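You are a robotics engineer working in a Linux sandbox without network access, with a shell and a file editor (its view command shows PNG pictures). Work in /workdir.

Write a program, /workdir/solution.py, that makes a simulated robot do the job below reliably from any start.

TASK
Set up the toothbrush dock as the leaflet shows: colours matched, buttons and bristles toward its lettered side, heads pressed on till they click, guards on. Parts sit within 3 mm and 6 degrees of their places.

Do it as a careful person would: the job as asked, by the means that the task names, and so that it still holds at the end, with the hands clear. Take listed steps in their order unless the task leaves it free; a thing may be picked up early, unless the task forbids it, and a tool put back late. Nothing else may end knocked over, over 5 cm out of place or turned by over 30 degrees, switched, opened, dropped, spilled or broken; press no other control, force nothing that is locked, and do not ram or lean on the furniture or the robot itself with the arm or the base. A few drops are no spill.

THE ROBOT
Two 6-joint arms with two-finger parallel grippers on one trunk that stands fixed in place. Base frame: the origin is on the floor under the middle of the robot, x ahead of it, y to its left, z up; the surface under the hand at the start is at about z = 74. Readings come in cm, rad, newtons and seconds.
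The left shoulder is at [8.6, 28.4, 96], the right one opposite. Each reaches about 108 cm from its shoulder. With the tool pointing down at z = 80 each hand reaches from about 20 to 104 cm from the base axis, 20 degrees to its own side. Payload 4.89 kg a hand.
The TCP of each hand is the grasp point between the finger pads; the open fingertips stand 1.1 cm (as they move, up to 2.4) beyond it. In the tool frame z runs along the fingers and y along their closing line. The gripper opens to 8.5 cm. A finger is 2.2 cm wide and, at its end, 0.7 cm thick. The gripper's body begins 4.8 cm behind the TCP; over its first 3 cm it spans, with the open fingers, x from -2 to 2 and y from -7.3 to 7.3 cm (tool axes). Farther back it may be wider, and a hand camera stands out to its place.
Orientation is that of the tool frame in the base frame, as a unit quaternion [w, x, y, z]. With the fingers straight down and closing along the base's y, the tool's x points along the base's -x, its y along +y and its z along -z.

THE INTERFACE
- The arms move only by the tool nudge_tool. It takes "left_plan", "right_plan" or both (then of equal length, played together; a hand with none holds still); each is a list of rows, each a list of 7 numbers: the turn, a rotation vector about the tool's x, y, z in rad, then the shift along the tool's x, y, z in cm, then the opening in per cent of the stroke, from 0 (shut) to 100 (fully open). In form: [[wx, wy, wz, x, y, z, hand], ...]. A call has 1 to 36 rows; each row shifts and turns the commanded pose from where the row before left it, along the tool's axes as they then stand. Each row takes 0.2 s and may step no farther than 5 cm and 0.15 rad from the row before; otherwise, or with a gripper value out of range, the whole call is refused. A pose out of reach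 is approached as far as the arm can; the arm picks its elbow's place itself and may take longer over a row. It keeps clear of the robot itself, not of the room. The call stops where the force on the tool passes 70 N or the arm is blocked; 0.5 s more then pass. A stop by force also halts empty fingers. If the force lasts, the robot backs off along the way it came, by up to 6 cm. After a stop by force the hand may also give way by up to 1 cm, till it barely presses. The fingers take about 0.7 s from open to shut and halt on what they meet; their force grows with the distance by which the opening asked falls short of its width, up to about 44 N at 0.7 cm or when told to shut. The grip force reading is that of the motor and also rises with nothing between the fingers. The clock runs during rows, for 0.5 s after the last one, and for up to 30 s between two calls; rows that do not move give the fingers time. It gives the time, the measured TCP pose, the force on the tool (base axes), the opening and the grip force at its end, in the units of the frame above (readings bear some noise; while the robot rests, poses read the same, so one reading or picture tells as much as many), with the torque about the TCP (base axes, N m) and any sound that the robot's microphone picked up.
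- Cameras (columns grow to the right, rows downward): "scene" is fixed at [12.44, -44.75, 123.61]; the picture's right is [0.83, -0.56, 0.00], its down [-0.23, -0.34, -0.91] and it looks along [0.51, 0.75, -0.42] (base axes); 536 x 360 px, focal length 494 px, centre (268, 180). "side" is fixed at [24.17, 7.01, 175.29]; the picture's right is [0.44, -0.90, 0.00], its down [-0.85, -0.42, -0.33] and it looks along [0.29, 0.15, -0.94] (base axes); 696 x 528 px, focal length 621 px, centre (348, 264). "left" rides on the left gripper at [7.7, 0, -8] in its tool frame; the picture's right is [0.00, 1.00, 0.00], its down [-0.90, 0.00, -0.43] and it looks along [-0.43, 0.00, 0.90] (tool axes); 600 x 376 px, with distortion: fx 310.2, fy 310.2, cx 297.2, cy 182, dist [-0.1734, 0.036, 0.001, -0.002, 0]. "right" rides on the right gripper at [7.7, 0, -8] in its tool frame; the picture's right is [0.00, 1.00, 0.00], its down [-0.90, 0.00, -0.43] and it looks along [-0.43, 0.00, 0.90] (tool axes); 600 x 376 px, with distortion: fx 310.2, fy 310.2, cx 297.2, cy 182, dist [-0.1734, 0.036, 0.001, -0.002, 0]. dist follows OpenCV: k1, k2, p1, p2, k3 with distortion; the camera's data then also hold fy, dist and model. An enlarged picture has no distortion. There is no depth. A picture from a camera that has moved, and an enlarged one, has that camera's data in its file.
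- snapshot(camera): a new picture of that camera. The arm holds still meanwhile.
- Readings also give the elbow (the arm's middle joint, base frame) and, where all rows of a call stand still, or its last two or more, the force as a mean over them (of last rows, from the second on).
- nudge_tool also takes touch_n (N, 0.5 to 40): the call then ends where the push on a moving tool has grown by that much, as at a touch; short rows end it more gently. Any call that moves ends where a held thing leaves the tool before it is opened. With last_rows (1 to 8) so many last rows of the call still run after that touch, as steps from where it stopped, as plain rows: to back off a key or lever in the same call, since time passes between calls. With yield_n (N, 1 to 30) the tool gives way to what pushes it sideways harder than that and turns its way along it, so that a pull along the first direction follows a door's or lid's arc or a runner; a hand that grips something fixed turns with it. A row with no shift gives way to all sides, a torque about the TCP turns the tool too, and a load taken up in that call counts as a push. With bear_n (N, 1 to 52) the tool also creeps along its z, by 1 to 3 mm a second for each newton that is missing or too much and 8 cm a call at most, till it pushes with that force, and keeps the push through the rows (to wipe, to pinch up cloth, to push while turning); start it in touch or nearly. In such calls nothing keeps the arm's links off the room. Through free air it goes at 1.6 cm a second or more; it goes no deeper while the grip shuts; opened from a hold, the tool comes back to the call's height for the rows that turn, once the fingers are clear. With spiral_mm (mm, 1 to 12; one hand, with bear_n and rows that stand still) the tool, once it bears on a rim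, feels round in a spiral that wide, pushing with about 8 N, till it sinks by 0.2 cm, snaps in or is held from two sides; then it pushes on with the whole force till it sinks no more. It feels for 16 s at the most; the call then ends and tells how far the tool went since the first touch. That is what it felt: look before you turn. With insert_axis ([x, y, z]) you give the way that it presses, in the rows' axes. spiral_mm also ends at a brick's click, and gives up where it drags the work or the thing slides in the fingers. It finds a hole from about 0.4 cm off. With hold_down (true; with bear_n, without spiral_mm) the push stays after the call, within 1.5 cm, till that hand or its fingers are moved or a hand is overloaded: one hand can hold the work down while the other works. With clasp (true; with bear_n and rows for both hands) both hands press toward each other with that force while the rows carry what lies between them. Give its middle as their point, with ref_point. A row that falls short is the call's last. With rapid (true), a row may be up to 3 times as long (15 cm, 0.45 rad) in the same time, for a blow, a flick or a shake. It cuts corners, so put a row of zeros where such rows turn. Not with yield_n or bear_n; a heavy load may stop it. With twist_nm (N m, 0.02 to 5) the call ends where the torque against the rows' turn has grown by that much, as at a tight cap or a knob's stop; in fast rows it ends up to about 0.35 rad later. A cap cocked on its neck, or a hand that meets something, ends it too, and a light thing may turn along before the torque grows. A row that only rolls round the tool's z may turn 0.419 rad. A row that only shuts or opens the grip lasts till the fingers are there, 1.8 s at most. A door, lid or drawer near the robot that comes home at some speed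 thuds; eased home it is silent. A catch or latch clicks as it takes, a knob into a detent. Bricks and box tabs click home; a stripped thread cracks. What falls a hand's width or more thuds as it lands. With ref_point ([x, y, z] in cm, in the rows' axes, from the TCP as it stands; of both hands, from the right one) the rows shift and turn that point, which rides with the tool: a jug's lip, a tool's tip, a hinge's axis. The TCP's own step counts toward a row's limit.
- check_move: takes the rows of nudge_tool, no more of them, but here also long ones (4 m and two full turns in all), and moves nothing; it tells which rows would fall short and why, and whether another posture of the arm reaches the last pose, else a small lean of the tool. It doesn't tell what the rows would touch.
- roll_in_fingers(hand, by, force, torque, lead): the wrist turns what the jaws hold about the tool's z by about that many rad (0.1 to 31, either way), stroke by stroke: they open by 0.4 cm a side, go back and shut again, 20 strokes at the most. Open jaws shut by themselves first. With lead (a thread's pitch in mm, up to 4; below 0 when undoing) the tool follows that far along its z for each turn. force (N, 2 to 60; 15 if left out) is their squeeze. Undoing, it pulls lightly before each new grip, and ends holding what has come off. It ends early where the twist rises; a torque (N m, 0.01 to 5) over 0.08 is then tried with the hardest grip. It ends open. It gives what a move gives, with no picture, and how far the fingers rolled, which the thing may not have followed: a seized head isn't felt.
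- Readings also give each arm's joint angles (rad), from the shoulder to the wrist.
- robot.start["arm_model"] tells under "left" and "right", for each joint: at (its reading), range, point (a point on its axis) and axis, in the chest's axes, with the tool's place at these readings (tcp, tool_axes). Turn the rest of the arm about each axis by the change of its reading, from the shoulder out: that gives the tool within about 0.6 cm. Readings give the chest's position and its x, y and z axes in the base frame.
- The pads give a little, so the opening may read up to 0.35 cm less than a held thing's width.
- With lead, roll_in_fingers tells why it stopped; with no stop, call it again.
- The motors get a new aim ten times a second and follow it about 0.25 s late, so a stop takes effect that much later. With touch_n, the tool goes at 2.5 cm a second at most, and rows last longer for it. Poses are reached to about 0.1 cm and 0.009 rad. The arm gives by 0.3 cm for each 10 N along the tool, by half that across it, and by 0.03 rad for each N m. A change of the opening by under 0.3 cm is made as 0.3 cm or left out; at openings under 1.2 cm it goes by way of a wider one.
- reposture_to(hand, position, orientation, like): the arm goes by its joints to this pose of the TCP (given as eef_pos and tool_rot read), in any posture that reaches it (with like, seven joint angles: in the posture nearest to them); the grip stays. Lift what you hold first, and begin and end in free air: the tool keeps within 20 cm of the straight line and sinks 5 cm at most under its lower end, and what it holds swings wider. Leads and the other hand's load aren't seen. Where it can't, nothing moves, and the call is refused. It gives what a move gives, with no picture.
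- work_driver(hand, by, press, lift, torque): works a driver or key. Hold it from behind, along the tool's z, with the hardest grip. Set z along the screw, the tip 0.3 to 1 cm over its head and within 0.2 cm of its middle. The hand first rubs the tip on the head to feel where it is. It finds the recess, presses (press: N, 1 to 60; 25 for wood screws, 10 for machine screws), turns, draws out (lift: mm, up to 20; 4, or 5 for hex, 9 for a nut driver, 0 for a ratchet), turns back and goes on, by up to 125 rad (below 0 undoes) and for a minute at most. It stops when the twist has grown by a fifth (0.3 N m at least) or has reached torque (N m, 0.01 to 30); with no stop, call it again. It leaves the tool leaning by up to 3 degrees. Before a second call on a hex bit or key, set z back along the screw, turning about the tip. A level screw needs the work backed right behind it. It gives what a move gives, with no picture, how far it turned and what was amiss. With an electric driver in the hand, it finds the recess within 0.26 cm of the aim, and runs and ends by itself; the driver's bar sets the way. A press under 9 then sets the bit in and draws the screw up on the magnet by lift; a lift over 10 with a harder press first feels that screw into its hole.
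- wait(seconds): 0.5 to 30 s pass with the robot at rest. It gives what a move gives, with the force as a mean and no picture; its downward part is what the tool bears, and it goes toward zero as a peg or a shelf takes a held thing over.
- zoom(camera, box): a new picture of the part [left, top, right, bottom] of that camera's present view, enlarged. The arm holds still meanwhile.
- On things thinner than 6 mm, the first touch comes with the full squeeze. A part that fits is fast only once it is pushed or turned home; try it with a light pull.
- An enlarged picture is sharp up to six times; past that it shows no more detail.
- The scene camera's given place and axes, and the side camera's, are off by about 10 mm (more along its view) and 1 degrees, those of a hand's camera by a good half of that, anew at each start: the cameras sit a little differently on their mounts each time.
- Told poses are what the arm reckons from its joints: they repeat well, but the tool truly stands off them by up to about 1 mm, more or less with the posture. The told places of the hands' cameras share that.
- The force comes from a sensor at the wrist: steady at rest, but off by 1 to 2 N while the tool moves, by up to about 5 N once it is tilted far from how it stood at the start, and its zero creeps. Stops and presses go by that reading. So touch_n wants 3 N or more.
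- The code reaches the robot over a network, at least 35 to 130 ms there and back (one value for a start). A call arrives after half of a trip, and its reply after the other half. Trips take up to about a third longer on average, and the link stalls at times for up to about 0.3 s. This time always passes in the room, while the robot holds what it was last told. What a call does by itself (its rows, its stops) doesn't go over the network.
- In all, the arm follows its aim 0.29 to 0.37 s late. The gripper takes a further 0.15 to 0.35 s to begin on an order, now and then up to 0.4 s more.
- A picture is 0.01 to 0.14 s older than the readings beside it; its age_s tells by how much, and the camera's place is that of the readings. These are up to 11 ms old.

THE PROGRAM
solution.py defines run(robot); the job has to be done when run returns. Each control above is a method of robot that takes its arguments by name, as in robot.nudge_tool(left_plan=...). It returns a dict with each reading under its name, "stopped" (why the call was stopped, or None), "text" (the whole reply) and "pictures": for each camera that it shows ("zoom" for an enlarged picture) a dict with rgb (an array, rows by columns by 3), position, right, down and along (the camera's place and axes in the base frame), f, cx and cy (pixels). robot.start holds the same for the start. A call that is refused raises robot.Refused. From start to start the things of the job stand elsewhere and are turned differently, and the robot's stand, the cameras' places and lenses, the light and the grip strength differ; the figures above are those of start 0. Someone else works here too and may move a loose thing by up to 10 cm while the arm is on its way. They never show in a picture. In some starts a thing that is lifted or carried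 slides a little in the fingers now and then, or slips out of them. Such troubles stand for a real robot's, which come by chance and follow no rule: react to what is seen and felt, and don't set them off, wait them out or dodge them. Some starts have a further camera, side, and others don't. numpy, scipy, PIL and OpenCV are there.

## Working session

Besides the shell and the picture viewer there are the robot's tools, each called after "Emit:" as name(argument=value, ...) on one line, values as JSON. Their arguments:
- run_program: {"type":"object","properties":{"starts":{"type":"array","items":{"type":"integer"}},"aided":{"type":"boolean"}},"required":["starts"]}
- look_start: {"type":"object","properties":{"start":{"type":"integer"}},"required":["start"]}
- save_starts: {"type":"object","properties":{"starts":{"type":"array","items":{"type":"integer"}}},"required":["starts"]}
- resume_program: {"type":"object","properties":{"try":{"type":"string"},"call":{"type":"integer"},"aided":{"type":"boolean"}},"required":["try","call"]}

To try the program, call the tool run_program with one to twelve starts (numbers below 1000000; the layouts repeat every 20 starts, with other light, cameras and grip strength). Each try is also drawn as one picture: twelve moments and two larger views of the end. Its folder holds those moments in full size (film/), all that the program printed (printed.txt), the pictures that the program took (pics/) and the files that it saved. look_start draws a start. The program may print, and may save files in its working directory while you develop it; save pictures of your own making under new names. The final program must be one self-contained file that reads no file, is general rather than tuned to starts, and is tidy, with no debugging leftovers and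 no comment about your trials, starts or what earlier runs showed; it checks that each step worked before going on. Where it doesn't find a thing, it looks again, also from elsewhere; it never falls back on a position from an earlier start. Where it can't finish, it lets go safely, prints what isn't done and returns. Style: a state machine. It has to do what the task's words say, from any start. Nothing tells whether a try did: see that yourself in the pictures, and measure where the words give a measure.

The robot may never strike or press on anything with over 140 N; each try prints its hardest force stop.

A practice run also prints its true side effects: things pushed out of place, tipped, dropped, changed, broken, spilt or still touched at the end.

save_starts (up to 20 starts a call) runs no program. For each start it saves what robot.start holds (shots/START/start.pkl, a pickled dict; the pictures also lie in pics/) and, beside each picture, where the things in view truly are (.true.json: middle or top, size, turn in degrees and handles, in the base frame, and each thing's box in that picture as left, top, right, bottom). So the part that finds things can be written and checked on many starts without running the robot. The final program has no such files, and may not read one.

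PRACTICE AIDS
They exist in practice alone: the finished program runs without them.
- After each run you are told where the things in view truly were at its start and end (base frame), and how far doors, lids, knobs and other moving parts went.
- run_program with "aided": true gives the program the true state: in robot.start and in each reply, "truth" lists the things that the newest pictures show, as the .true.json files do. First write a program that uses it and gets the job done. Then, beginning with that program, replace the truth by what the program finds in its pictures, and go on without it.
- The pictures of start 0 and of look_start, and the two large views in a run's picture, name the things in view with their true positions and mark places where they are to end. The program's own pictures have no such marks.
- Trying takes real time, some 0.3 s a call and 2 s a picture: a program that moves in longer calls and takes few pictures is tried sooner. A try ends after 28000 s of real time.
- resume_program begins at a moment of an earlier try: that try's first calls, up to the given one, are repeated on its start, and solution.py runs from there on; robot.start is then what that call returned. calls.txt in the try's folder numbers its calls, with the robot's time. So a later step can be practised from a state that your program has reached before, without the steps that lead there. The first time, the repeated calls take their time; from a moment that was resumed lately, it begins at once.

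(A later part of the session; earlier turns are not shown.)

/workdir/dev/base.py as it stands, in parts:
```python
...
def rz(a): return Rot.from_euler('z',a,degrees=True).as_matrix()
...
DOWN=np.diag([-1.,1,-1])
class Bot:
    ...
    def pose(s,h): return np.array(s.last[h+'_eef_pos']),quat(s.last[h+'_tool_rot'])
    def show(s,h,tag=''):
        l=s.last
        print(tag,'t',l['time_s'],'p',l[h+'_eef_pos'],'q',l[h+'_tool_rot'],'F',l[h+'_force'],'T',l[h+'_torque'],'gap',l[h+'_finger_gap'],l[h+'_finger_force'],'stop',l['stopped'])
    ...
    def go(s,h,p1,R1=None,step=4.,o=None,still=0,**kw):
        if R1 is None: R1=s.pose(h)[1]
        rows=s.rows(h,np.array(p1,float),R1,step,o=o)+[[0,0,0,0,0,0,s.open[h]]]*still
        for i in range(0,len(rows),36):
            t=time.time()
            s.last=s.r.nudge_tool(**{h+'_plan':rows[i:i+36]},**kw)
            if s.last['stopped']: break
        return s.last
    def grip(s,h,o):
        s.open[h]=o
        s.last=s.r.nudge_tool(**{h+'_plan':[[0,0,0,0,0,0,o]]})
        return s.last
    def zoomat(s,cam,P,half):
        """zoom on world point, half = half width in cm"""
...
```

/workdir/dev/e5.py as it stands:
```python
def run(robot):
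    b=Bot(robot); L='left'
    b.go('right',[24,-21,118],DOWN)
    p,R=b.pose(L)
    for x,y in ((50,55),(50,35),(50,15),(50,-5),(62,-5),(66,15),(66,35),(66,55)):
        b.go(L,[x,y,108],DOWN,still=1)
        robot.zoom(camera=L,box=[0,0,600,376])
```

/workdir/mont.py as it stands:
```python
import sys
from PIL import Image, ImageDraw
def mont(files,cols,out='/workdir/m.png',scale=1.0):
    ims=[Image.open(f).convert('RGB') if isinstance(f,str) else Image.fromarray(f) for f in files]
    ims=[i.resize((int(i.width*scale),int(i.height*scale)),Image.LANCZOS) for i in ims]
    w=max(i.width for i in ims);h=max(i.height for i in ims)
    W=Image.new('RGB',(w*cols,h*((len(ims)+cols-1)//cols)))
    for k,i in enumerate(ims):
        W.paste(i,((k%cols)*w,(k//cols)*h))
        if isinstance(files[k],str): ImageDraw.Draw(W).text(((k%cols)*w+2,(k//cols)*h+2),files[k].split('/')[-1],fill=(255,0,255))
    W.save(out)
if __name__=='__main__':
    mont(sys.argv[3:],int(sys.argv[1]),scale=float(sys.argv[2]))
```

```bash
cd /workdir; cat dev/cal.py; cat dev/e6.py; cat shots/0/pics/000_left.true.json | head -c 3000; ls shots/0 shots/0/pics
```

```text
import pickle,numpy as np,cv2
from scipy.spatial.transform import Rotation as Rot
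from scipy.optimize import least_squares
from scipy.ndimage import map_coordinates
np.set_printoptions(precision=3,suppress=True,linewidth=200)
S=pickle.load(open('runs/004_start0/calib0.pkl','rb'))
def chroma(rgb):
    f=cv2.GaussianBlur(rgb.astype('f4'),(0,0),.6); return f.max(2)-f.min(2)
def cam(pic,c):
    A=np.array([pic['right'],pic['down'],pic['along']]).T; A=Rot.from_matrix(A).as_matrix()
    return pic['position']+A@c[:3],A@Rot.from_rotvec(c[3:6]).as_matrix()
def proj(pic,c,P):
    p,A=cam(pic,c); v=(P-p)@A; x=v[...,:2]/v[...,2:]
    if 'dist' in pic:
        k1,k2,p1,p2,_=pic['dist']; r2=(x**2).sum(-1,keepdims=True); a,b=x[...,:1],x[...,1:]
        x=x*(1+k1*r2+k2*r2*r2)+np.concatenate([2*p1*a*b+p2*(r2+2*a*a),p1*(r2+2*b*b)+2*p2*a*b],-1)
    return x*pic['f']+[pic['cx'],pic['cy']]
th=np.linspace(0,2*np.pi,40,endpoint=False)
def model(d,dr=0):
    x,y,z,yaw,pitch,r=d
    c=np.array([[x+k*pitch*np.cos(yaw),y+k*pitch*np.sin(yaw),z] for k in(-1.5,-.5,.5,1.5)])
    return (c[:,None]+(r+dr)*np.stack([np.cos(th),np.sin(th),0*th],1)).reshape(-1,3)
for which in (2,3):
  pics=[s[which] for s in S]; ch=[chroma(p['rgb']) for p in pics]
  x=np.r_[np.zeros(6),53.1,22.4,77.6,np.radians(-3),5.6,2.2]
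  for w in (10,6,3,2,2):
    obs=[]
    for p,C in zip(pics,ch):
        u=proj(p,x[:6],model(x[6:])); n=proj(p,x[:6],model(x[6:],.01))-u
        t=np.roll(u.reshape(4,-1,2),-1,1)-np.roll(u.reshape(4,-1,2),1,1); t=t.reshape(-1,2); n2=np.c_[t[:,1],-t[:,0]]; n=n2*np.sign((n2*n).sum(1))[:,None]; n/=np.linalg.norm(n,axis=1)[:,None]
        s=np.arange(-w,w+.01,.25); q=u[:,None]+s[None,:,None]*n[:,None]
        g=-np.gradient(map_coordinates(C,[q[...,1],q[...,0]],order=3,mode='nearest'),axis=1)
        k=g.argmax(1); ok=(g.max(1)>2)&(k>0)&(k<len(s)-1)
        obs.append((u+s[k][:,None]*n,n,ok))
    def res(x): return np.concatenate([(((proj(p,x[:6],model(x[6:]))-e)*n).sum(1)*ok) for p,(e,n,ok) in zip(pics,obs)])
    r=least_squares(res,x,loss='soft_l1',f_scale=.5); x=r.x
  print(which,x[:3],np.degrees(x[3:6]),x[6:9],np.degrees(x[9]),x[10:],np.median(abs(r.fun)))
  for p,(e,n,ok),s in zip(pics,obs,S):
    f=lambda d:((proj(p,x[:6],model(np.r_[x[6:10]+d,x[10:]]))-e)*n).sum(1)*ok
    rr=least_squares(f,np.zeros(4),loss='soft_l1',f_scale=.5)
    print('  ',(rr.x[:3]*10).round(2),round(np.degrees(rr.x[3]),2),round(np.median(abs(rr.fun)),2),end=';')
  print()
def run(robot):
    b=Bot(robot); L='left'
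    b.go('right',[24,-21,118],DOWN)
    b.go(L,[58,22,88],DOWN,still=2)
    def shot():
        z=robot.zoom(camera=L,box=[250,60,350,123])['pictures']['zoom']; return z,z['rgb'].astype('f4').mean(2)
    z0,g0=shot(); p0=b.pose(L)[0]
    win=cv2.createHanningWindow(g0.shape[::-1],cv2.CV_32F)
    for ax,d,n in ((0,.02,8),(1,.02,8),(1,-.02,4)):
        for i in range(n):
            r=[0,0,0,0,0,0,100]; r[3+ax]=d
            b.last=robot.nudge_tool(left_plan=[r]); z,g=shot()
            M=np.eye(2,3,dtype='f4'); _,M=cv2.findTransformECC(g0,g,M,cv2.MOTION_TRANSLATION,(3,100,1e-6),None,15)
            print(ax,(b.pose(L)[0]-p0).round(2),(z['position']-z0['position']).round(2),(z['along']-z0['along'])*1000,(M[::-1,2]*18.6/z['f']).round(3))
    shots=[]
    for box in ([0,0,600,376],[150,0,450,188],[220,40,380,140],[250,60,350,123]):
        shots.append(robot.zoom(camera=L,box=box)['pictures']['zoom'])
    pickle.dump(shots,open('z.pkl','wb'))
    # handle profile, level view
    R=DOWN@ry(-55)
    b.go(L,[48,43,108],R); b.go(L,[49,43,88],R,still=1)
    b.zoomat(L,[58.5,43,83],14); b.zoomat(L,[58.5,43,89],4); b.zoomat(L,[58.5,43,82],4)
    b.go(L,[48,43,108],R)
    R=rz(-75)@DOWN@ry(-40)
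    b.go(L,[62.5,10,108],R); b.go(L,[62.5,10,87],R,still=1)
    b.zoomat(L,[64.6,3.7,80],5); b.zoomat(L,[64.6,3.7,81],2)
    b.go(L,[62.5,10,108],R)
{"time_s": 0.0, "things": [{"name": "toothbrush dock", "centre": [53.1, 22.4, 75.8], "size": [25.0, 9.0, 3.6], "yaw": -3.0, "tilt": 0, "foot_top_z": [74.0, 77.6], "box": [111, -38, 216, 147]}, {"name": "blue toothbrush handle", "centre": [59.2, 48.6, 82.7], "size": [2.7, 2.7, 16.3], "yaw": -96.0, "tilt": 0, "foot_top_z": [74.6, 90.9], "box": [357, 84, 405, 127]}, {"name": "blue marker ring", "centre": [46.8, 53.5, 75.0], "size": [2.0, 2.0, 0.8], "yaw": -128.0, "tilt": 0, "foot_top_z": [74.6, 75.4], "box": [401, -8, 419, 10]}, {"name": "bristle guard", "centre": [60.2, -3.5, 75.7], "size": [1.8, 2.1, 2.3], "yaw": -143.0, "tilt": 0, "foot_top_z": [74.6, 76.9], "box": [11, 102, 35, 122]}, {"name": "green toothbrush handle", "centre": [60.3, 59.7, 82.7], "size": [2.7, 2.7, 16.3], "yaw": -96.0, "tilt": 0, "foot_top_z": [74.6, 90.9], "box": [437, 96, 509, 141]}, {"name": "green marker ring", "centre": [56.0, 53.3, 75.0], "size": [2.0, 2.0, 0.8], "yaw": -102.0, "tilt": 0, "foot_top_z": [74.6, 75.4], "box": [394, 63, 411, 79]}, {"name": "bristle guard", "centre": [51.9, 2.4, 75.7], "size": [1.8, 2.1, 2.3], "yaw": 1.0, "tilt": 0, "foot_top_z": [74.6, 76.9], "box": [26, 45, 54, 62]}, {"name": "orange toothbrush handle", "centre": [58.6, 43.0, 82.7], "size": [2.7, 2.7, 16.3], "yaw": -96.0, "tilt": 0, "foot_top_z": [74.6, 90.9], "box": [316, 80, 349, 121]}, {"name": "orange marker ring", "centre": [58.4, 71.8, 74.4], "size": [2.0, 2.0, 0.8], "yaw": -109.0, "tilt": 0, "foot_top_z": [74.0, 74.8], "box": [506, 88, 522, 103]}, {"name": "bristle guard", "centre": [55.1, -5.6, 75.7], "size": [1.8, 2.1, 2.3], "yaw": -169.0, "tilt": 0, "foot_top_z":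 [74.6, 76.9], "box": [-12, 73, 15, 89]}, {"name": "purple toothbrush handle", "centre": [59.8, 54.1, 82.7], "size": [2.7, 2.7, 16.3], "yaw": -96.0, "tilt": 0, "foot_top_z": [74.6, 90.9], "box": [398, 90, 460, 135]}, {"name": "purple marker ring", "centre": [51.5, 52.8, 75.0], "size": [2.0, 2.0, 0.8], "yaw": 138.0, "tilt": 0, "foot_top_z": [74.6, 75.4], "box": [393, 29, 410, 45]}, {"name": "bristle guard", "centre": [60.1, 2.9, 75.7], "size": [1.8, 2.1, 2.3], "yaw": -58.0, "tilt": 0, "foot_top_z": [74.6, 76.9], "box": [44, 99, 68, 119]}, {"name": "brush head", "centre": [64.5, 3.7, 78.4], "size": [1.5, 1.9, 7.6], "yaw": -89.0, "tilt": 0, "foot_top_z": [74.6, 82.2], "box": [34, 131, 76, 155]}, {"name": "brush head", "centre": [64.7, -1.7, 78.4], "size": [1.5, 1.9, 7.6], "yaw": -89.0, "tilt": 0, "foot_top_z": [74.6, 82.2], "box": [5, 133, 49, 157]}, {"name": "brush head", "centre": [64.8, -7.1, 78.4], "size": [1.5, 1.9, 7.6], "yaw": -89.0, "tilt": 0, "foot_top_z": [74.6, 82.2], "box": [-24, 136, 24, 158]}]}shots/0:
pics
start.pkl

shots/0/pics:
000_left.json
000_left.png
000_left.true.json
000_right.json
000_right.png
000_right.true.json
000_scene.json
000_scene.png
000_scene.true.json
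000_side.json
000_side.png
000_side.true.json
```

View /workdir/start0/pics/000_side.png

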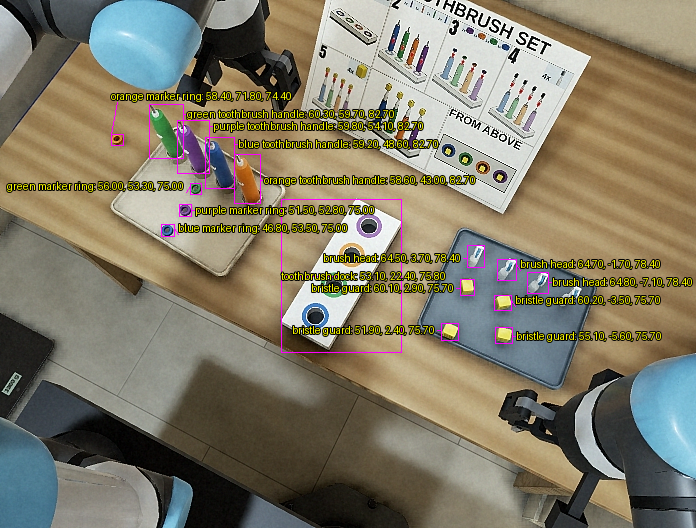

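```bash
cd /workdir; ls runs runs/003_start0/pics runs/005_start0/pics runs/008_start0/pics | head -150 | tr '\n' ' '; python3 mont.py 3 0.7 runs/008_start0/pics/05[567]_zoom.png runs/008_start0/pics/06[34]_zoom.png runs/006_start0/pics/054_zoom.png runs/005_start0/pics/0{08,10,12}_zoom.png runs/005_start0/pics/0{35,38,41}_zoom.png runs/005_start0/pics/0{64,68,70}_zoom.png
```

```text
runs: 002_start0 003_start0 004_start0 005_start0 006_start0 007_start13 007_start17 007_start18 007_start4 008_start0  runs/003_start0/pics: 000_left.json 000_left.png 000_right.json 000_right.png 000_scene.json 000_scene.png 000_side.json 000_side.png 013_left.json 013_left.png 016_left.json 016_left.png 017_zoom.json 017_zoom.png 018_zoom.json 018_zoom.png 019_zoom.json 019_zoom.png 023_left.json 023_left.png 024_zoom.json 024_zoom.png 029_right.json 029_right.png 030_zoom.json 030_zoom.png 031_zoom.json 031_zoom.png 035_right.json 035_right.png 036_zoom.json 036_zoom.png 041_right.json 041_right.png 042_zoom.json 042_zoom.png 043_zoom.json 043_zoom.png  runs/005_start0/pics: 000_left.json 000_left.png 000_right.json 000_right.png 000_scene.json 000_scene.png 000_side.json 000_side.png 006_zoom.json 006_zoom.png 010_zoom.json 010_zoom.png 012_zoom.json 012_zoom.png 015_zoom.json 015_zoom.png 017_zoom.json 017_zoom.png 021_zoom.json 021_zoom.png 023_zoom.json 023_zoom.png 035_zoom.json 035_zoom.png 038_zoom.json 038_zoom.png 041_zoom.json 041_zoom.png 043_zoom.json 043_zoom.png 046_zoom.json 046_zoom.png 050_zoom.json 050_zoom.png 052_zoom.json 052_zoom.png 064_zoom.json 064_zoom.png 068_zoom.json 068_zoom.png 070_zoom.json 070_zoom.png 073_zoom.json 073_zoom.png 075_zoom.json 075_zoom.png 079_zoom.json 079_zoom.png 081_zoom.json 081_zoom.png 093_zoom.json 093_zoom.png 096_zoom.json 096_zoom.png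  runs/008_start0/pics: 000_left.json 000_left.png 000_right.json 000_right.png 000_scene.json 000_scene.png 000_side.json 000_side.png 003_zoom.json 003_zoom.png 006_zoom.json 006_zoom.png 008_zoom.json 008_zoom.png 010_zoom.json 010_zoom.png 012_zoom.json 012_zoom.png 014_zoom.json 014_zoom.png 017_zoom.json 017_zoom.png 019_zoom.json 019_zoom.png 021_zoom.json 021_zoom.png 023_zoom.json 023_zoom.png 025_zoom.json 025_zoom.png 028_zoom.json 028_zoom.png 030_zoom.json 030_zoom.png 032_zoom.json 032_zoom.png 034_zoom.json 034_zoom.png 036_zoom.json 036_zoom.png 039_zoom.json Traceback (most recent call last):
  File "/workdir/mont.py", line 13, in <module>
    mont(sys.argv[3:],int(sys.argv[1]),scale=float(sys.argv[2]))
    ~~~~^^^^^^^^^^^^^^^^^^^^^^^^^^^^^^^^^^^^^^^^^^^^^^^^^^^^^^^^
  File "/workdir/mont.py", line 4, in mont
    ims=[Image.open(f).convert('RGB') if isinstance(f,str) else Image.fromarray(f) for f in files]
         ~~~~~~~~~~^^^
    fp = builtins.open(filename, "rb")
FileNotFoundError: [Errno 2] No such file or directory: 'runs/005_start0/pics/008_zoom.png'
```

View /workdir/m.png

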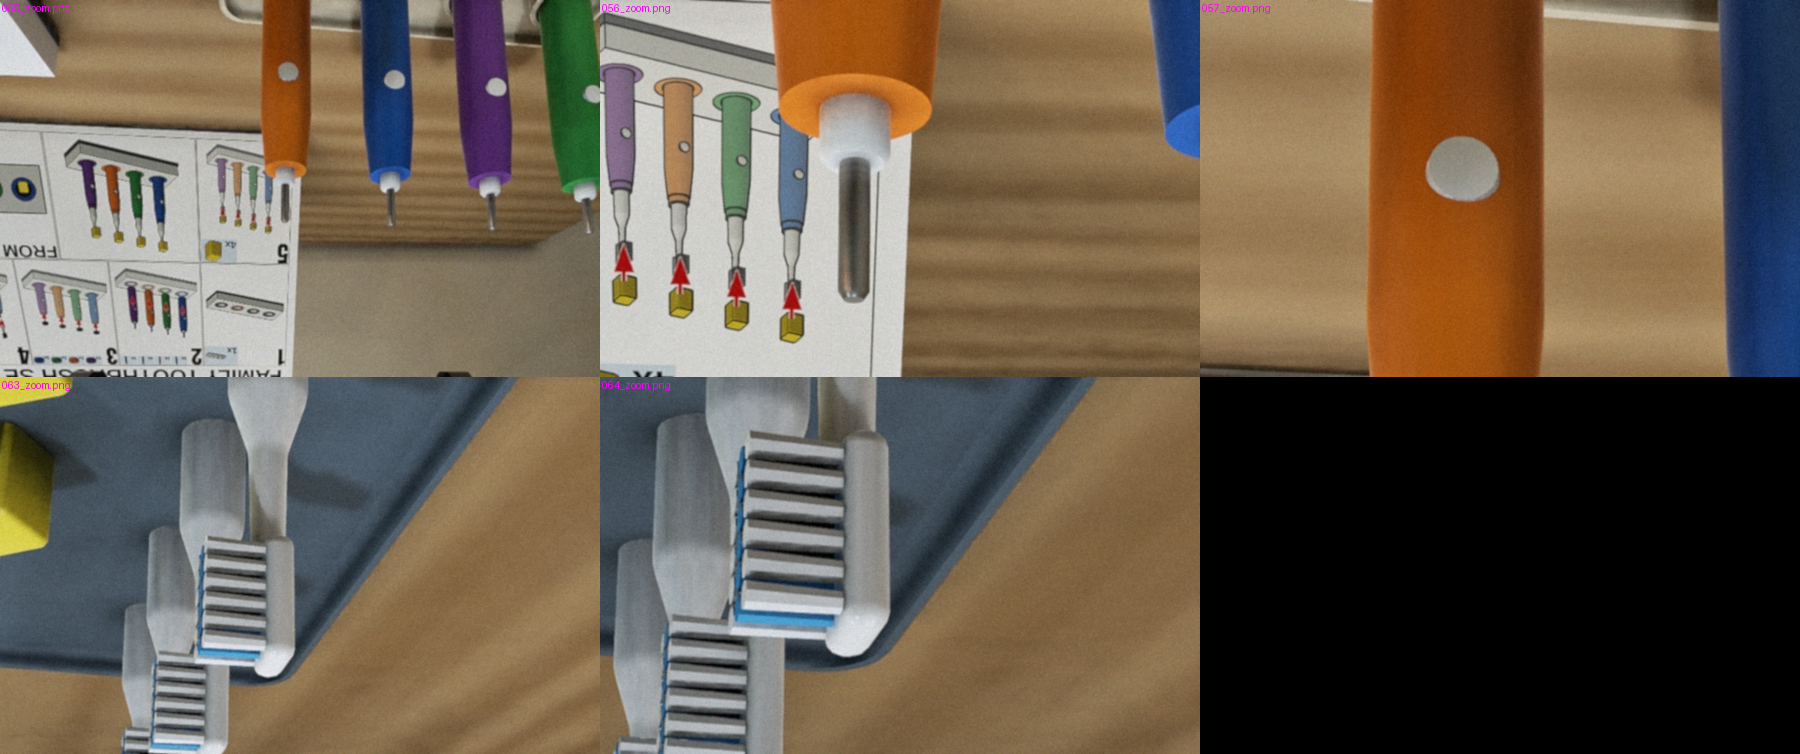

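```bash
cd /workdir; python3 mont.py 4 0.7 runs/005_start0/pics/0{06,10,12,17}_zoom.png runs/005_start0/pics/0{35,38,41,46}_zoom.png runs/005_start0/pics/0{64,68,70,93,96}_zoom.png runs/006_start0/pics/0{21,40,54}_zoom.png; cat dev/e3.py | head -80
```

```text
def run(robot):
    b=Bot(robot); L='left'; Rr='right'; out={}
    b.go(Rr,[24,-21,118],DOWN)
    b.go(Rr,[32,-15,112],rx(90)@DOWN); b.show(Rr)
    pr,RR=b.pose(Rr); C=pr+RR@np.array([7.7,0,-8]); ax=RR@np.array([-.43,0,.903])
    def zo(name,cam,P,half):
        out[name]=(b.pose(L),b.zoomat(cam,P,half)['pictures']['zoom'])
    for name,P,zg,o,yaw,length,half in (('head',[64.35,3.7],82.4,30,0,7.8,7),('guard',[59.95,2.9],78.0,45,32,3.4,4),('ring',[51.35,52.8],77.15,45,0,2.5,4),('handle',[58.45,43.0],87.5,55,90,12.9,14)):
        R=rz(yaw)@DOWN
        b.go(L,[P[0],P[1],105],R,o=o)
        b.go(L,[P[0],P[1],zg+6],R,still=1)
        zo(name+'_pre',L,[*P,zg-length/2],half)
        b.go(L,[P[0],P[1],zg],R,step=2,still=1)
        b.grip(L,0); b.show(L,name)
        zo(name+'_grip',L,[*P,zg-length/2],half)
        b.go(L,[P[0],P[1],110],R,still=1); b.show(L)
        zo(name+'_held',L,[*P,110-length/2],half)
        Q=C+ax*(24 if name!='handle' else 30)
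        for k,y in enumerate((-25.5,64.5)):
            b.go(L,Q+[0,0,length/2],rz(y)@DOWN,still=1)
            zo(f'{name}_side{k}',Rr,Q,half*1.1)
        b.go(L,Q+ax*10+[0,0,length/2],rz(0)@DOWN,still=1)
        R2=rz(-25.5)@rx(-90)@DOWN
        b.go(L,Q+ax*(length-3),R2,still=1); b.show(L)
        zo(name+'_under',Rr,Q-ax*3,2.5)
        b.go(L,Q+ax*(length-3)+[0,0,1],rz(-10)@R2,still=1)
        zo(name+'_under2',Rr,Q-ax*3,2.5)
        b.go(L,Q+ax*18,DOWN)
        b.go(L,[P[0],P[1],110],R)
        b.go(L,[P[0],P[1],zg+2.5],R)
        b.go(L,[P[0],P[1],zg-.3],R,step=.2,touch_n=4); b.show(L,'back')
        b.grip(L,o)
        b.go(L,[P[0],P[1],105],R)
    pickle.dump(out,open('parts.pkl','wb'))
```

View /workdir/m.png

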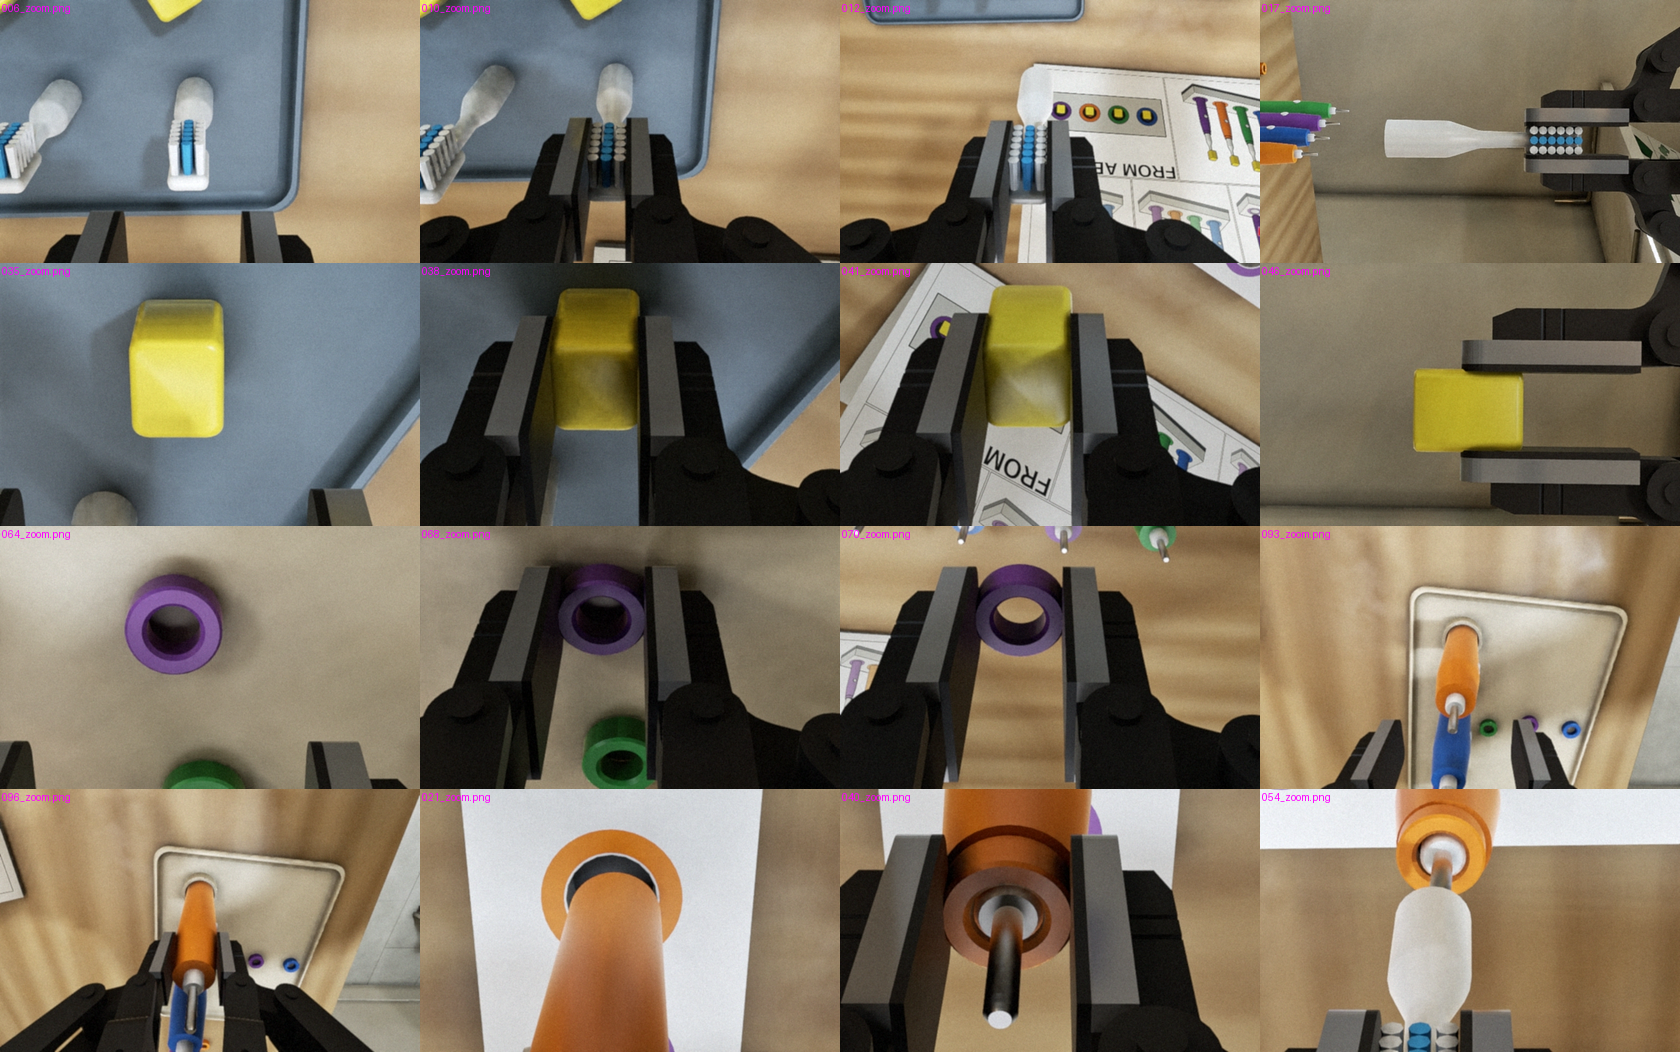

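```bash
cd /workdir; cat dev/e4.py; sed -n 44,60p runs/006_start0/calls.txt | cut -c1-150; grep -n "head" -A8 runs/006_start0/printed.txt | head -30 | cut -c1-220
```

```text
def run(robot):
    b=Bot(robot); L='left'
    b.go('right',[24,-21,118],DOWN)
    def step(dz,n,tag):
        for i in range(n):
            b.last=robot.nudge_tool(left_plan=[[0,0,0,0,0,dz,b.open[L]]]+[[0,0,0,0,0,0,b.open[L]]]*2); l=b.last
            print(tag,l['left_eef_pos'],l['left_force'],l['left_finger_gap'],l['stopped'],[ (k,v) for k,v in l.items() if 'sound' in k or 'heard' in k or 'micro' in k])
    def truth(name):
        r=robot.snapshot(camera='side')
        print([(t['name'],t['centre'],t['yaw'],t['tilt'],t['foot_top_z']) for t in r['truth'] if name in t['name'] and abs(t['centre'][1]-22)<4])
    S=np.array([55.93,22.24])
    def pick(P,zg,o,yaw):
        R=rz(yaw)@DOWN
        b.go(L,[P[0],P[1],106],R,o=o)
        b.go(L,[P[0],P[1],zg+4],R,still=1)
        b.go(L,[P[0],P[1],zg],R,step=2,still=1)
        b.grip(L,0); b.show(L)
    pick([58.45,43.0],86.8,55,-96)
    step(-.3,4,'lift')
    step(-1,4,'lift')
    b.go(L,[58.45,43,96],step=2); b.show(L)
    R=rz(-3)@DOWN
    b.go(L,[*S,96],R,step=3); b.show(L)
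    b.go(L,[*S,91],R,step=2,still=1); b.show(L)
    b.zoomat(L,[*S,79],6)
    b.go(L,[*S,86],R,step=.3,touch_n=5); b.show(L,'handle')
    b.grip(L,55); b.go(L,[*S,104],R); truth('orange')
    pick([58.25,71.8],76.55,45,0)
    b.go(L,[58.25,71.8,100],R); b.go(L,[*S,100],R);  b.go(L,[*S,94.2],R,step=2,still=1); b.show(L)
    b.zoomat(L,[*S,91],3)
    b.go(L,[*S,90],R,step=.2,touch_n=4); b.show(L,'ring')
    b.zoomat(L,[*S,89],3)
    b.grip(L,45); b.go(L,[*S,100],R); b.zoomat(L,[*S,89],3);truth('orange')
    pick([64.35,3.7],82.4,30,1)
    R=rz(86)@DOWN
    b.go(L,[64.35,3.7,104]); b.go(L,[*S,104],R);  b.go(L,[*S,99.8],R,step=2,still=1); b.show(L)
    b.zoomat(L,[*S,92],4)
    b.go(L,[*S,95],R,step=.2,touch_n=4); b.show(L,'head')
    b.zoomat(L,[*S,90],4)
    for i in range(12):
        step(.15,1,'press')
        if b.last['left_force'][2]>48: break
    print(b.last['text'][-300:])
    b.zoomat(L,[*S,90],4)
    b.grip(L,30); b.go(L,[*S,104],R); b.zoomat(L,[*S,92],6);truth('')
    pick([59.95,2.9],78.0,45,-58+90)
    b.go(L,[59.95,2.9,104]); R=rz(87)@DOWN
    G=S+[-.02,-.4]
    b.go(L,[*G,104],R);  b.go(L,[*G,101],R,step=2,still=1); b.show(L)
    b.zoomat(L,[*S,96],4)
    b.go(L,[*G,97],R,step=.2,touch_n=4); b.show(L,'guard')
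    step(.15,4,'press')
    b.zoomat(L,[*S,96],4)
    b.grip(L,45); b.go(L,[*S,106],R); b.zoomat(L,[*S,94],6);truth('')
    robot.zoom(camera='scene',box=[210,120,330,260])
44 72.1 s nudge_tool
45 72.2 s zoom
46 73.5 s nudge_tool
47 74.9 s nudge_tool
48 76.2 s nudge_tool
49 77.6 s nudge_tool
50 78.9 s nudge_tool
51 80.3 s nudge_tool
52 81.6 s nudge_tool
53 83.0 s nudge_tool
54 84.3 s nudge_tool
55 85.7 s nudge_tool
56 87.0 s nudge_tool
57 88.4 s nudge_tool
58 88.5 s zoom
59 90.7 s nudge_tool
60 91.9 s nudge_tool
21:head t 72.1 p [56.0, 22.21, 99.34] q [0.001, -0.683, 0.73, -0.002] F [0.2, 0.6, 0.4] T [-0.05, 0.02, -0.02] gap 1.2 43.3 stop stopped in row 6 (left hand): the force on the tool changed by as much as was asked; the co
22-press [56.0, 22.21, 99.34] [0.1, 0.2, 2.5] 1.2 None []
23-press [56.03, 22.2, 99.34] [-0.1, 0.4, 7.0] 1.2 None []
24-press [56.0, 22.24, 99.34] [0.0, 0.1, 9.0] 1.2 None []
25-press [56.0, 22.19, 99.34] [-0.1, 0.1, 13.2] 1.2 None []
26-press [56.01, 22.22, 99.34] [-0.1, -0.3, 15.4] 1.2 None []
27-press [56.07, 22.16, 99.34] [-0.6, 0.4, 19.5] 1.2 None []
28-press [56.05, 22.11, 99.34] [-0.4, 0.6, 21.5] 1.2 None []
29-press [56.11, 22.14, 99.34] [-0.9, 0.5, 26.0] 1.2 None []
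```

```bash
cd /workdir; cat > dev/e7.py <<'EOF'
def run(robot):
    b=Bot(robot); L='left'; b.open[L]=0
    S=np.array([55.93,22.24])
    def step(dz,n,tag):
        for i in range(n):
            b.last=robot.nudge_tool(left_plan=[[0,0,0,0,0,dz,b.open[L]]]+[[0,0,0,0,0,0,b.open[L]]]*2); l=b.last
            print(tag,l['left_eef_pos'],l['left_force'],l['left_torque'],l['left_finger_gap'],l['stopped'],[ (k,v) for k,v in l.items() if 'sound' in k or 'heard' in k or 'micro' in k])
    def truth(name):
        r=robot.snapshot(camera='side')
        print([(t['name'],t['centre'],t['yaw'],t['tilt'],t['foot_top_z']) for t in r['truth'] if name in t['name'] and abs(t['centre'][1]-22)<4])
    def pick(P,zg,o,yaw):
        R=rz(yaw)@DOWN
        b.go(L,[P[0],P[1],106],R,o=o)
        b.go(L,[P[0],P[1],zg+4],R,still=1)
        b.go(L,[P[0],P[1],zg],R,step=2,still=1)
        b.grip(L,0); b.show(L)
    b.show(L)
    b.last=robot.nudge_tool(left_plan=[[0,0,0,0,0,0,0]]*4,bear_n=8,spiral_mm=4)
    print(b.last['text']); print(b.last.keys())
    b.zoomat(L,[*S,90],4); truth('')
    for i in range(16):
        step(.15,1,'press')
        if b.last['left_force'][2]>50: break
    print(b.last['text'][-300:])
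    b.zoomat(L,[*S,90],4); truth('')
    step(-.5,3,'off')
    b.grip(L,30); b.go(L,[*S,104]); b.zoomat(L,[*S,92],6);truth('')
    pick([59.95,2.9],78.0,45,-58+90)
    b.go(L,[59.95,2.9,104]); R=rz(87)@DOWN
    G=S+[-.0,-.4]
    b.go(L,[*G,104],R);  b.go(L,[*G,101],R,step=2,still=1); b.show(L)
    b.zoomat(L,[*S,96],4)
    b.go(L,[*G,97],R,step=.2,touch_n=4); b.show(L,'guard')
    b.zoomat(L,[*S,96],4)
    step(.15,5,'press')
    b.zoomat(L,[*S,96],4)
    b.grip(L,45); b.go(L,[*S,106],R); b.zoomat(L,[*S,94],6);truth('')
    robot.zoom(camera='scene',box=[210,120,330,260])
EOF
cat dev/base.py dev/e7.py > solution.py
```

```text
(no output)
```

Emit:
resume_program(try="006_start0", call=44, aided=true)

```text
start 0: the program ran to its end; ended at 144 s after 47 calls; force stops 0; side effects: none; picture: runs/009_start0/film.png
truly, at the start (base frame, cm): toothbrush dock middle [53.1, 22.4, 75.8], turned -3.0 degrees; blue toothbrush handle middle [59.2, 48.6, 82.7], turned -96.0 degrees; blue marker ring middle [46.8, 53.5, 75.0], turned -128.0 degrees; bristle guard middle [60.2, -3.5, 75.7], turned -143.0 degrees; green toothbrush handle middle [60.3, 59.7, 82.7], turned -96.0 degrees; green marker ring middle [56.0, 53.3, 75.0], turned -102.0 degrees; bristle guard middle [51.9, 2.4, 75.7], turned 1.0 degrees; orange toothbrush handle middle [58.6, 43.0, 82.7], turned -96.0 degrees; orange marker ring middle [58.4, 71.8, 74.4], turned -109.0 degrees; bristle guard middle [55.1, -5.6, 75.7], turned -169.0 degrees; purple toothbrush handle middle [59.8, 54.1, 82.7], turned -96.0 degrees; purple marker ring middle [51.5, 52.8, 75.0], turned 138.0 degrees; bristle guard middle [60.1, 2.9, 75.7], turned -58.0 degrees; brush head middle [64.5,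 3.7, 78.4], turned -89.0 degrees; brush head middle [64.7, -1.7, 78.4], turned -89.0 degrees; brush head middle [64.8, -7.1, 78.4], turned -89.0 degrees
truly, at the end (base frame, cm): toothbrush dock middle [53.1, 22.4, 75.8], turned -3.0 degrees; blue toothbrush handle middle [59.2, 48.6, 82.7], turned -96.0 degrees; blue marker ring middle [46.8, 53.5, 75.0], turned -128.0 degrees; bristle guard middle [60.2, -3.5, 75.7], turned -143.0 degrees; green toothbrush handle middle [60.3, 59.7, 82.7], turned -96.0 degrees; green marker ring middle [56.0, 53.3, 75.0], turned -102.0 degrees; bristle guard middle [51.9, 2.4, 75.7], turned 1.0 degrees; orange toothbrush handle middle [56.1, 22.3, 83.3], turned -3.0 degrees; orange marker ring middle [56.2, 22.3, 89.1], turned -112.0 degrees; bristle guard middle [55.1, -5.6, 75.7], turned -169.0 degrees; purple toothbrush handle middle [59.8, 54.1, 82.7], turned -96.0 degrees; purple marker ring middle [51.5, 52.8, 75.0], turned 138.0 degrees; bristle guard middle [56.0, 21.9, 90.6], turned -4.0 degrees; brush head middle [64.8, 32.0, 74.7], turned -96.0 degrees; brush head middle [64.6, -1.7, 78.4], turned -89.0 degrees; brush head middle [64.8, -7.1, 78.4], turned -89.0 degrees
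] [-0.7, 0.1, 36.6] [0.01, 0.16, -0.01] 1.2 None []
press [56.15, 22.22, 99.32] [-0.7, 0.3, 38.6] [0.0, 0.17, -0.01] 1.2 None []
press [56.19, 22.22, 99.32] [-1.4, 0.1, 43.3] [0.02, 0.12, -0.01] 1.2 None []
press [56.21, 22.18, 99.32] [-1.2, 0.2, 45.6] [0.04, 0.16, -0.01] 1.2 None []
press [56.23, 22.15, 99.31] [-1.6, 0.6, 50.0] [0.04, 0.2, -0.01] 1.2 None []
press [56.25, 22.25, 99.3] [-2.0, 0.1, 52.0] [-0.01, 0.16, -0.01] 1.2 None []
inger_force: 0.0
right_joint angles: [0.358, -0.585, 0.0, 1.878, 1.292, 1.571, 0.356]
right_elbow: [-16.21, -49.61, 131.38]
left joints allow a turn about the tool's z of: [4.538, -1.396]
chest position: [-0.1, -0.01, 96.02]
chest axes: [[1.0, 0.0, 0.001], [0.0, 1.0, 0.0004], [-0.001, -0.0004, 1.0]]
[('toothbrush dock', [53.1, 22.4, 75.8], -3.0, 0, [74.0, 77.6]), ('orange toothbrush handle', [56.2, 22.3, 83.3], -3.0, 1, [75.2, 91.5]), ('orange marker ring', [56.3, 22.3, 89.1], -112.0, 1, [88.7, 89.5]), ('brush head', [56.4, 22.4, 95.3], -4.0, 1, [91.5, 99.1])]
off [56.24, 22.23, 99.3] [-1.6, 0.2, 41.0] [0.0, 0.11, 0.0] 1.2 None []
off [56.18, 22.19, 99.32] [-0.9, 0.3, 30.2] [0.01, 0.06, -0.01] 1.2 None []
off [56.12, 22.22, 99.32] [-0.4, 0.5, 21.6] [-0.03, -0.01, 0.0] 1.2 None []
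[('toothbrush dock', [53.1, 22.4, 75.8], -3.0, 0, [74.0, 77.6]), ('orange toothbrush handle', [56.1, 22.3, 83.3], -3.0, 0, [75.2, 91.5]), ('orange marker ring', [56.2, 22.3, 89.1], -112.0, 0, [88.7, 89.5])]
 t 123.5 p [59.94, 2.92, 78.01] q [-0.002, -0.276, 0.961, -0.001] F [-0.8, 0.9, -0.1] T [-0.13, -0.1, -0.01] gap 1.76 43.5 stop None
 t 129.1 p [55.94, 21.83, 100.97] q [0.001, -0.688, 0.726, 0.002] F [-0.4, 0.4, -0.4] T [-0.05, -0.07, -0.01] gap 1.76 43.4 stop None
guard t 133.9 p [55.96, 21.81, 97.02] q [-0.003, -0.688, 0.726, 0.002] F [0.3, 0.4, 0.0] T [-0.05, 0.05, -0.02] gap 1.76 43.1 stop None
press [55.96, 21.81, 96.83] [0.1, 0.4, -0.4] [-0.06, 0.03, -0.04] 1.76 None []
press [55.96, 21.79, 96.7] [0.0, 0.3, 0.3] [-0.04, 0.01, -0.02] 1.76 None []
press [55.94, 21.8, 96.58] [-0.2, 0.1, 0.3] [-0.01, -0.02, -0.02] 1.76 None []
press [55.96, 21.79, 96.39] [0.1, 0.1, 0.3] [-0.02, 0.01, -0.02] 1.76 None []
press [55.93, 21.8, 96.21] [0.0, 0.6, 0.1] [-0.09, 0.01, -0.01] 1.76 None []
[('toothbrush dock', [53.1, 22.4, 75.8], -3.0, 0, [74.0, 77.6]), ('orange toothbrush handle', [56.1, 22.3, 83.3], -3.0, 0, [75.2, 91.5]), ('orange marker ring', [56.2, 22.3, 89.1], -112.0, 0, [88.7, 89.5]), ('bristle guard', [56.0, 21.9, 90.6], -4.0, 0, [89.5, 91.8])]
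```

```bash
cd /workdir; head -32 runs/009_start0/printed.txt | cut -c1-420; ls runs/009_start0/pics | grep png | tr '\n' ' '
```

```text
 t 72.1 p [56.0, 22.19, 99.33] q [0.001, -0.683, 0.73, -0.003] F [0.2, 0.6, 0.4] T [-0.05, 0.02, -0.02] gap 1.2 43.8 stop stopped in row 6 (left hand): the force on the tool changed by as much as was asked; the commanded pose now lies on the row's line, as far along as the tool got
time_s: 89.4
left_eef_pos: [56.08, 22.27, 99.33]
left_tool_rot: [0.0, -0.678, 0.735, -0.005]
left_force: [-0.4, -0.2, 8.9]
left_mean force: [-0.12, 0.22, 7.6]
left_torque: [-0.02, -0.01, -0.02]
left_finger_gap: 1.2
left_finger_force: 43.8
left_joint angles: [0.12, 0.133, 0.0, 1.822, 1.96, 1.564, 1.611]
left_elbow: [11.51, 40.6, 138.11]
right_eef_pos: [23.96, -20.97, 118.01]
right_tool_rot: [0.0, 0.0, 1.0, 0.0]
right_force: [-0.2, 0.9, -0.4]
right_mean force: [-0.41, 0.74, -0.31]
right_torque: [-0.13, -0.03, 0.01]
right_finger_gap: 8.52
right_finger_force: 0.1
right_joint angles: [0.358, -0.585, 0.0, 1.878, 1.292, 1.571, 0.356]
right_elbow: [-16.21, -49.61, 131.38]
left joints allow a turn about the tool's z of: [4.538, -1.396]
the left tool went since the first touch: [0.05, 0.07, 0.0]
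chest position: [0.0, 0.01, 95.99]
chest axes: [[1.0, 0.0, 0.0002], [0.0, 1.0, 0.0001], [-0.0002, -0.0001, 1.0]]
dict_keys(['stopped', 'text', 'time_s', 'left_eef_pos', 'left_tool_rot', 'left_force', 'left_mean force', 'left_torque', 'left_finger_gap', 'left_finger_force', 'left_joint angles', 'left_elbow', 'right_eef_pos', 'right_tool_rot', 'right_force', 'right_mean force', 'right_torque', 'right_finger_gap', 'right_finger_force', 'right_joint angles', 'right_elbow', "left joints allow a turn about the tool's z of", 'the left
[('toothbrush dock', [53.1, 22.4, 75.8], -3.0, 0, [74.0, 77.6]), ('orange toothbrush handle', [56.1, 22.3, 83.3], -3.0, 0, [75.2, 91.5]), ('orange marker ring', [56.1, 22.3, 89.1], -112.0, 0, [88.7, 89.5]), ('brush head', [56.2, 22.4, 95.3], -5.0, 1, [91.5, 99.1])]
press [56.06, 22.32, 99.33] [0.0, -0.4, 11.2] [-0.05, 0.05, -0.02] 1.2 None []
press [56.09, 22.26, 99.32] [-0.2, 0.1, 14.7] [-0.03, 0.12, -0.01] 1.2 None []
press [56.11, 22.29, 99.32] [-0.4, -0.2, 17.0] [-0.02, 0.11, -0.01] 1.2 None []
press [56.09, 22.23, 99.32] [-0.5, 0.4, 19.2] [-0.04, 0.08, -0.01] 1.2 None []
press [56.15, 22.24, 99.33] [-0.7, 0.2, 23.8] [-0.03, 0.15, -0.01] 1.2 None []
press [56.13, 22.26, 99.33] [-0.8, 0.2, 25.8] [-0.05, 0.12, -0.01] 1.2 None []
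060_zoom.png 061_side.png 079_zoom.png 080_side.png 087_zoom.png 088_side.png 098_zoom.png 101_zoom.png 107_zoom.png 111_zoom.png 112_side.png 113_zoom.png 
```

```bash
cd /workdir; python3 - <<'EOF'
s=open('dev/e7.py').read()
a=s.index("    b.last=robot.nudge_tool(left_plan=[[0,0,0,0,0,0,0]]*4"); e=s.index("    for i in range(16)")
s=s[:a]+'''    p,R=b.pose(L)
    b.go(L,p+[0,0,.5],still=1); truth('')
    b.go(L,p+[-.0,-.25,.5],still=1); truth(''); b.show(L)
    b.zoomat(L,[*S,92],2.5)
    p,R=b.pose(L)
    b.go(L,[p[0],p[1],96],R,step=.2,touch_n=4); b.show(L,'head')
    b.zoomat(L,[*S,90],4); truth('')
    if b.pose(L)[0][2]>99: return
'''+s[e:]
s=s.replace("step(-.5,3,'off')","step(-.3,6,'off')")
open('dev/e7.py','w').write(s)
EOF
cat dev/base.py dev/e7.py > solution.py
```

```text
(no output)
```

Emit:
resume_program(try="006_start0", call=44, aided=true)

```text
start 0: the program ran to its end; ended at 136 s after 57 calls; force stops 0; side effects: none; picture: runs/010_start0/film.png
truly, at the start (base frame, cm): toothbrush dock middle [53.1, 22.4, 75.8], turned -3.0 degrees; blue toothbrush handle middle [59.2, 48.6, 82.7], turned -96.0 degrees; blue marker ring middle [46.8, 53.5, 75.0], turned -128.0 degrees; bristle guard middle [60.2, -3.5, 75.7], turned -143.0 degrees; green toothbrush handle middle [60.3, 59.7, 82.7], turned -96.0 degrees; green marker ring middle [56.0, 53.3, 75.0], turned -102.0 degrees; bristle guard middle [51.9, 2.4, 75.7], turned 1.0 degrees; orange toothbrush handle middle [58.6, 43.0, 82.7], turned -96.0 degrees; orange marker ring middle [58.4, 71.8, 74.4], turned -109.0 degrees; bristle guard middle [55.1, -5.6, 75.7], turned -169.0 degrees; purple toothbrush handle middle [59.8, 54.1, 82.7], turned -96.0 degrees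; purple marker ring middle [51.5, 52.8, 75.0], turned 138.0 degrees; bristle guard middle [60.1, 2.9, 75.7], turned -58.0 degrees; brush head middle [64.5, 3.7, 78.4], turned -89.0 degrees; brush head middle [64.7, -1.7, 78.4], turned -89.0 degrees; brush head middle [64.8, -7.1, 78.4], turned -89.0 degrees
truly, at the end (base frame, cm): toothbrush dock middle [53.1, 22.4, 75.8], turned -3.0 degrees; blue toothbrush handle middle [59.2, 48.6, 82.7], turned -96.0 degrees; blue marker ring middle [46.8, 53.5, 75.0], turned -128.0 degrees; bristle guard middle [60.2, -3.5, 75.7], turned -143.0 degrees; green toothbrush handle middle [60.3, 59.7, 82.7], turned -96.0 degrees; green marker ring middle [56.0, 53.3, 75.0], turned -102.0 degrees; bristle guard middle [51.9, 2.4, 75.7], turned 1.0 degrees; orange toothbrush handle middle [56.1, 22.3, 83.3], turned -3.0 degrees; orange marker ring middle [56.2, 22.3, 89.1], turned -112.0 degrees; bristle guard middle [55.1, -5.6, 75.7], turned -169.0 degrees; purple toothbrush handle middle [59.8, 54.1, 82.7], turned -96.0 degrees; purple marker ring middle [51.5, 52.8, 75.0], turned 138.0 degrees; bristle guard middle [56.1, 21.9, 96.1], turned -3.0 degrees; brush head middle [56.1, 22.1, 93.3], turned -3.0 degrees; brush head middle [64.6, -1.7, 78.4], turned -87.0 degrees; brush head middle [64.8, -7.1, 78.4], turned -89.0 degrees
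8, 1.292, 1.571, 0.356]
right_elbow: [-16.21, -49.61, 131.38]
left joints allow a turn about the tool's z of: [4.538, -1.396]
chest position: [-0.03, 0.01, 95.99]
chest axes: [[1.0, 0.0, 0.0005], [0.0, 1.0, 0.0002], [-0.0005, -0.0002, 1.0]]
[('toothbrush dock', [53.1, 22.4, 75.8], -3.0, 0, [74.0, 77.6]), ('orange toothbrush handle', [56.1, 22.3, 83.3], -2.0, 0, [75.2, 91.5]), ('orange marker ring', [56.2, 22.3, 89.1], -112.0, 0, [88.7, 89.5]), ('brush head', [56.1, 22.1, 93.3], -4.0, 1, [89.5, 97.1])]
off [56.03, 21.93, 97.32] [-0.5, 0.0, 16.9] [0.0, 0.11, 0.0] 1.2 None []
off [56.05, 21.92, 97.32] [-0.4, 0.1, 10.4] [0.02, 0.06, 0.0] 1.2 None []
off [55.98, 21.95, 97.32] [0.1, 0.2, 3.6] [-0.04, -0.01, -0.01] 1.2 None []
off [55.97, 21.92, 97.48] [-0.2, 0.7, -1.6] [-0.1, -0.03, -0.02] 1.2 None []
off [55.97, 21.92, 97.74] [0.1, 0.9, -1.5] [-0.13, 0.01, -0.03] 1.2 None []
off [55.97, 21.92, 98.08] [0.3, 0.3, -1.8] [-0.06, 0.04, -0.02] 1.2 None []
[('toothbrush dock', [53.1, 22.4, 75.8], -3.0, 0, [74.0, 77.6]), ('orange toothbrush handle', [56.1, 22.3, 83.3], -2.0, 0, [75.2, 91.5]), ('orange marker ring', [56.1, 22.2, 89.1], -112.0, 0, [88.7, 89.5]), ('brush head', [56.1, 22.1, 93.3], -4.0, 0, [89.5, 97.1])]
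 t 117.1 p [60.12, 2.76, 78.5] q [0.0, -0.275, 0.961, -0.004] F [0.1, 0.9, 0.9] T [-0.03, 0.01, -0.01] gap 1.76 43.8 stop None
 t 122.7 p [55.95, 21.84, 101.03] q [0.002, -0.688, 0.725, 0.001] F [0.3, 0.3, -0.4] T [-0.03, 0.04, -0.02] gap 1.76 44.0 stop None
guard t 126.3 p [55.98, 21.84, 98.86] q [0.002, -0.688, 0.725, 0.001] F [-0.1, 0.4, 0.3] T [-0.06, -0.02, -0.02] gap 1.76 43.9 stop stopped in row 14 (left hand): the force on the tool changed by as much as was asked; the commanded pose now lies on the row's line, as far along as the tool got
press [55.98, 21.84, 98.86] [0.1, 0.6, 2.4] [-0.05, 0.0, -0.01] 1.76 None []
press [56.01, 21.84, 98.86] [-0.2, 0.5, 6.4] [0.0, -0.05, -0.01] 1.76 None []
press [55.98, 21.88, 98.86] [-0.1, 0.3, 8.7] [-0.04, -0.05, -0.02] 1.76 None []
press [56.06, 21.87, 98.88] [-0.7, 0.3, 13.3] [0.0, 0.01, -0.01] 1.76 None []
press [56.03, 21.87, 98.87] [-0.2, 0.8, 15.2] [-0.07, -0.12, -0.02] 1.76 None []
[('toothbrush dock', [53.1, 22.4, 75.8], -3.0, 0, [74.0, 77.6]), ('orange toothbrush handle', [56.1, 22.3, 83.3], -3.0, 0, [75.2, 91.5]), ('orange marker ring', [56.2, 22.3, 89.1], -112.0, 0, [88.7, 89.5]), ('bristle guard', [56.1, 21.9, 96.1], -3.0, 0, [95.0, 97.3]), ('brush head', [56.1, 22.1, 93.3], -3.0, 0, [89.5, 97.1])]
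```

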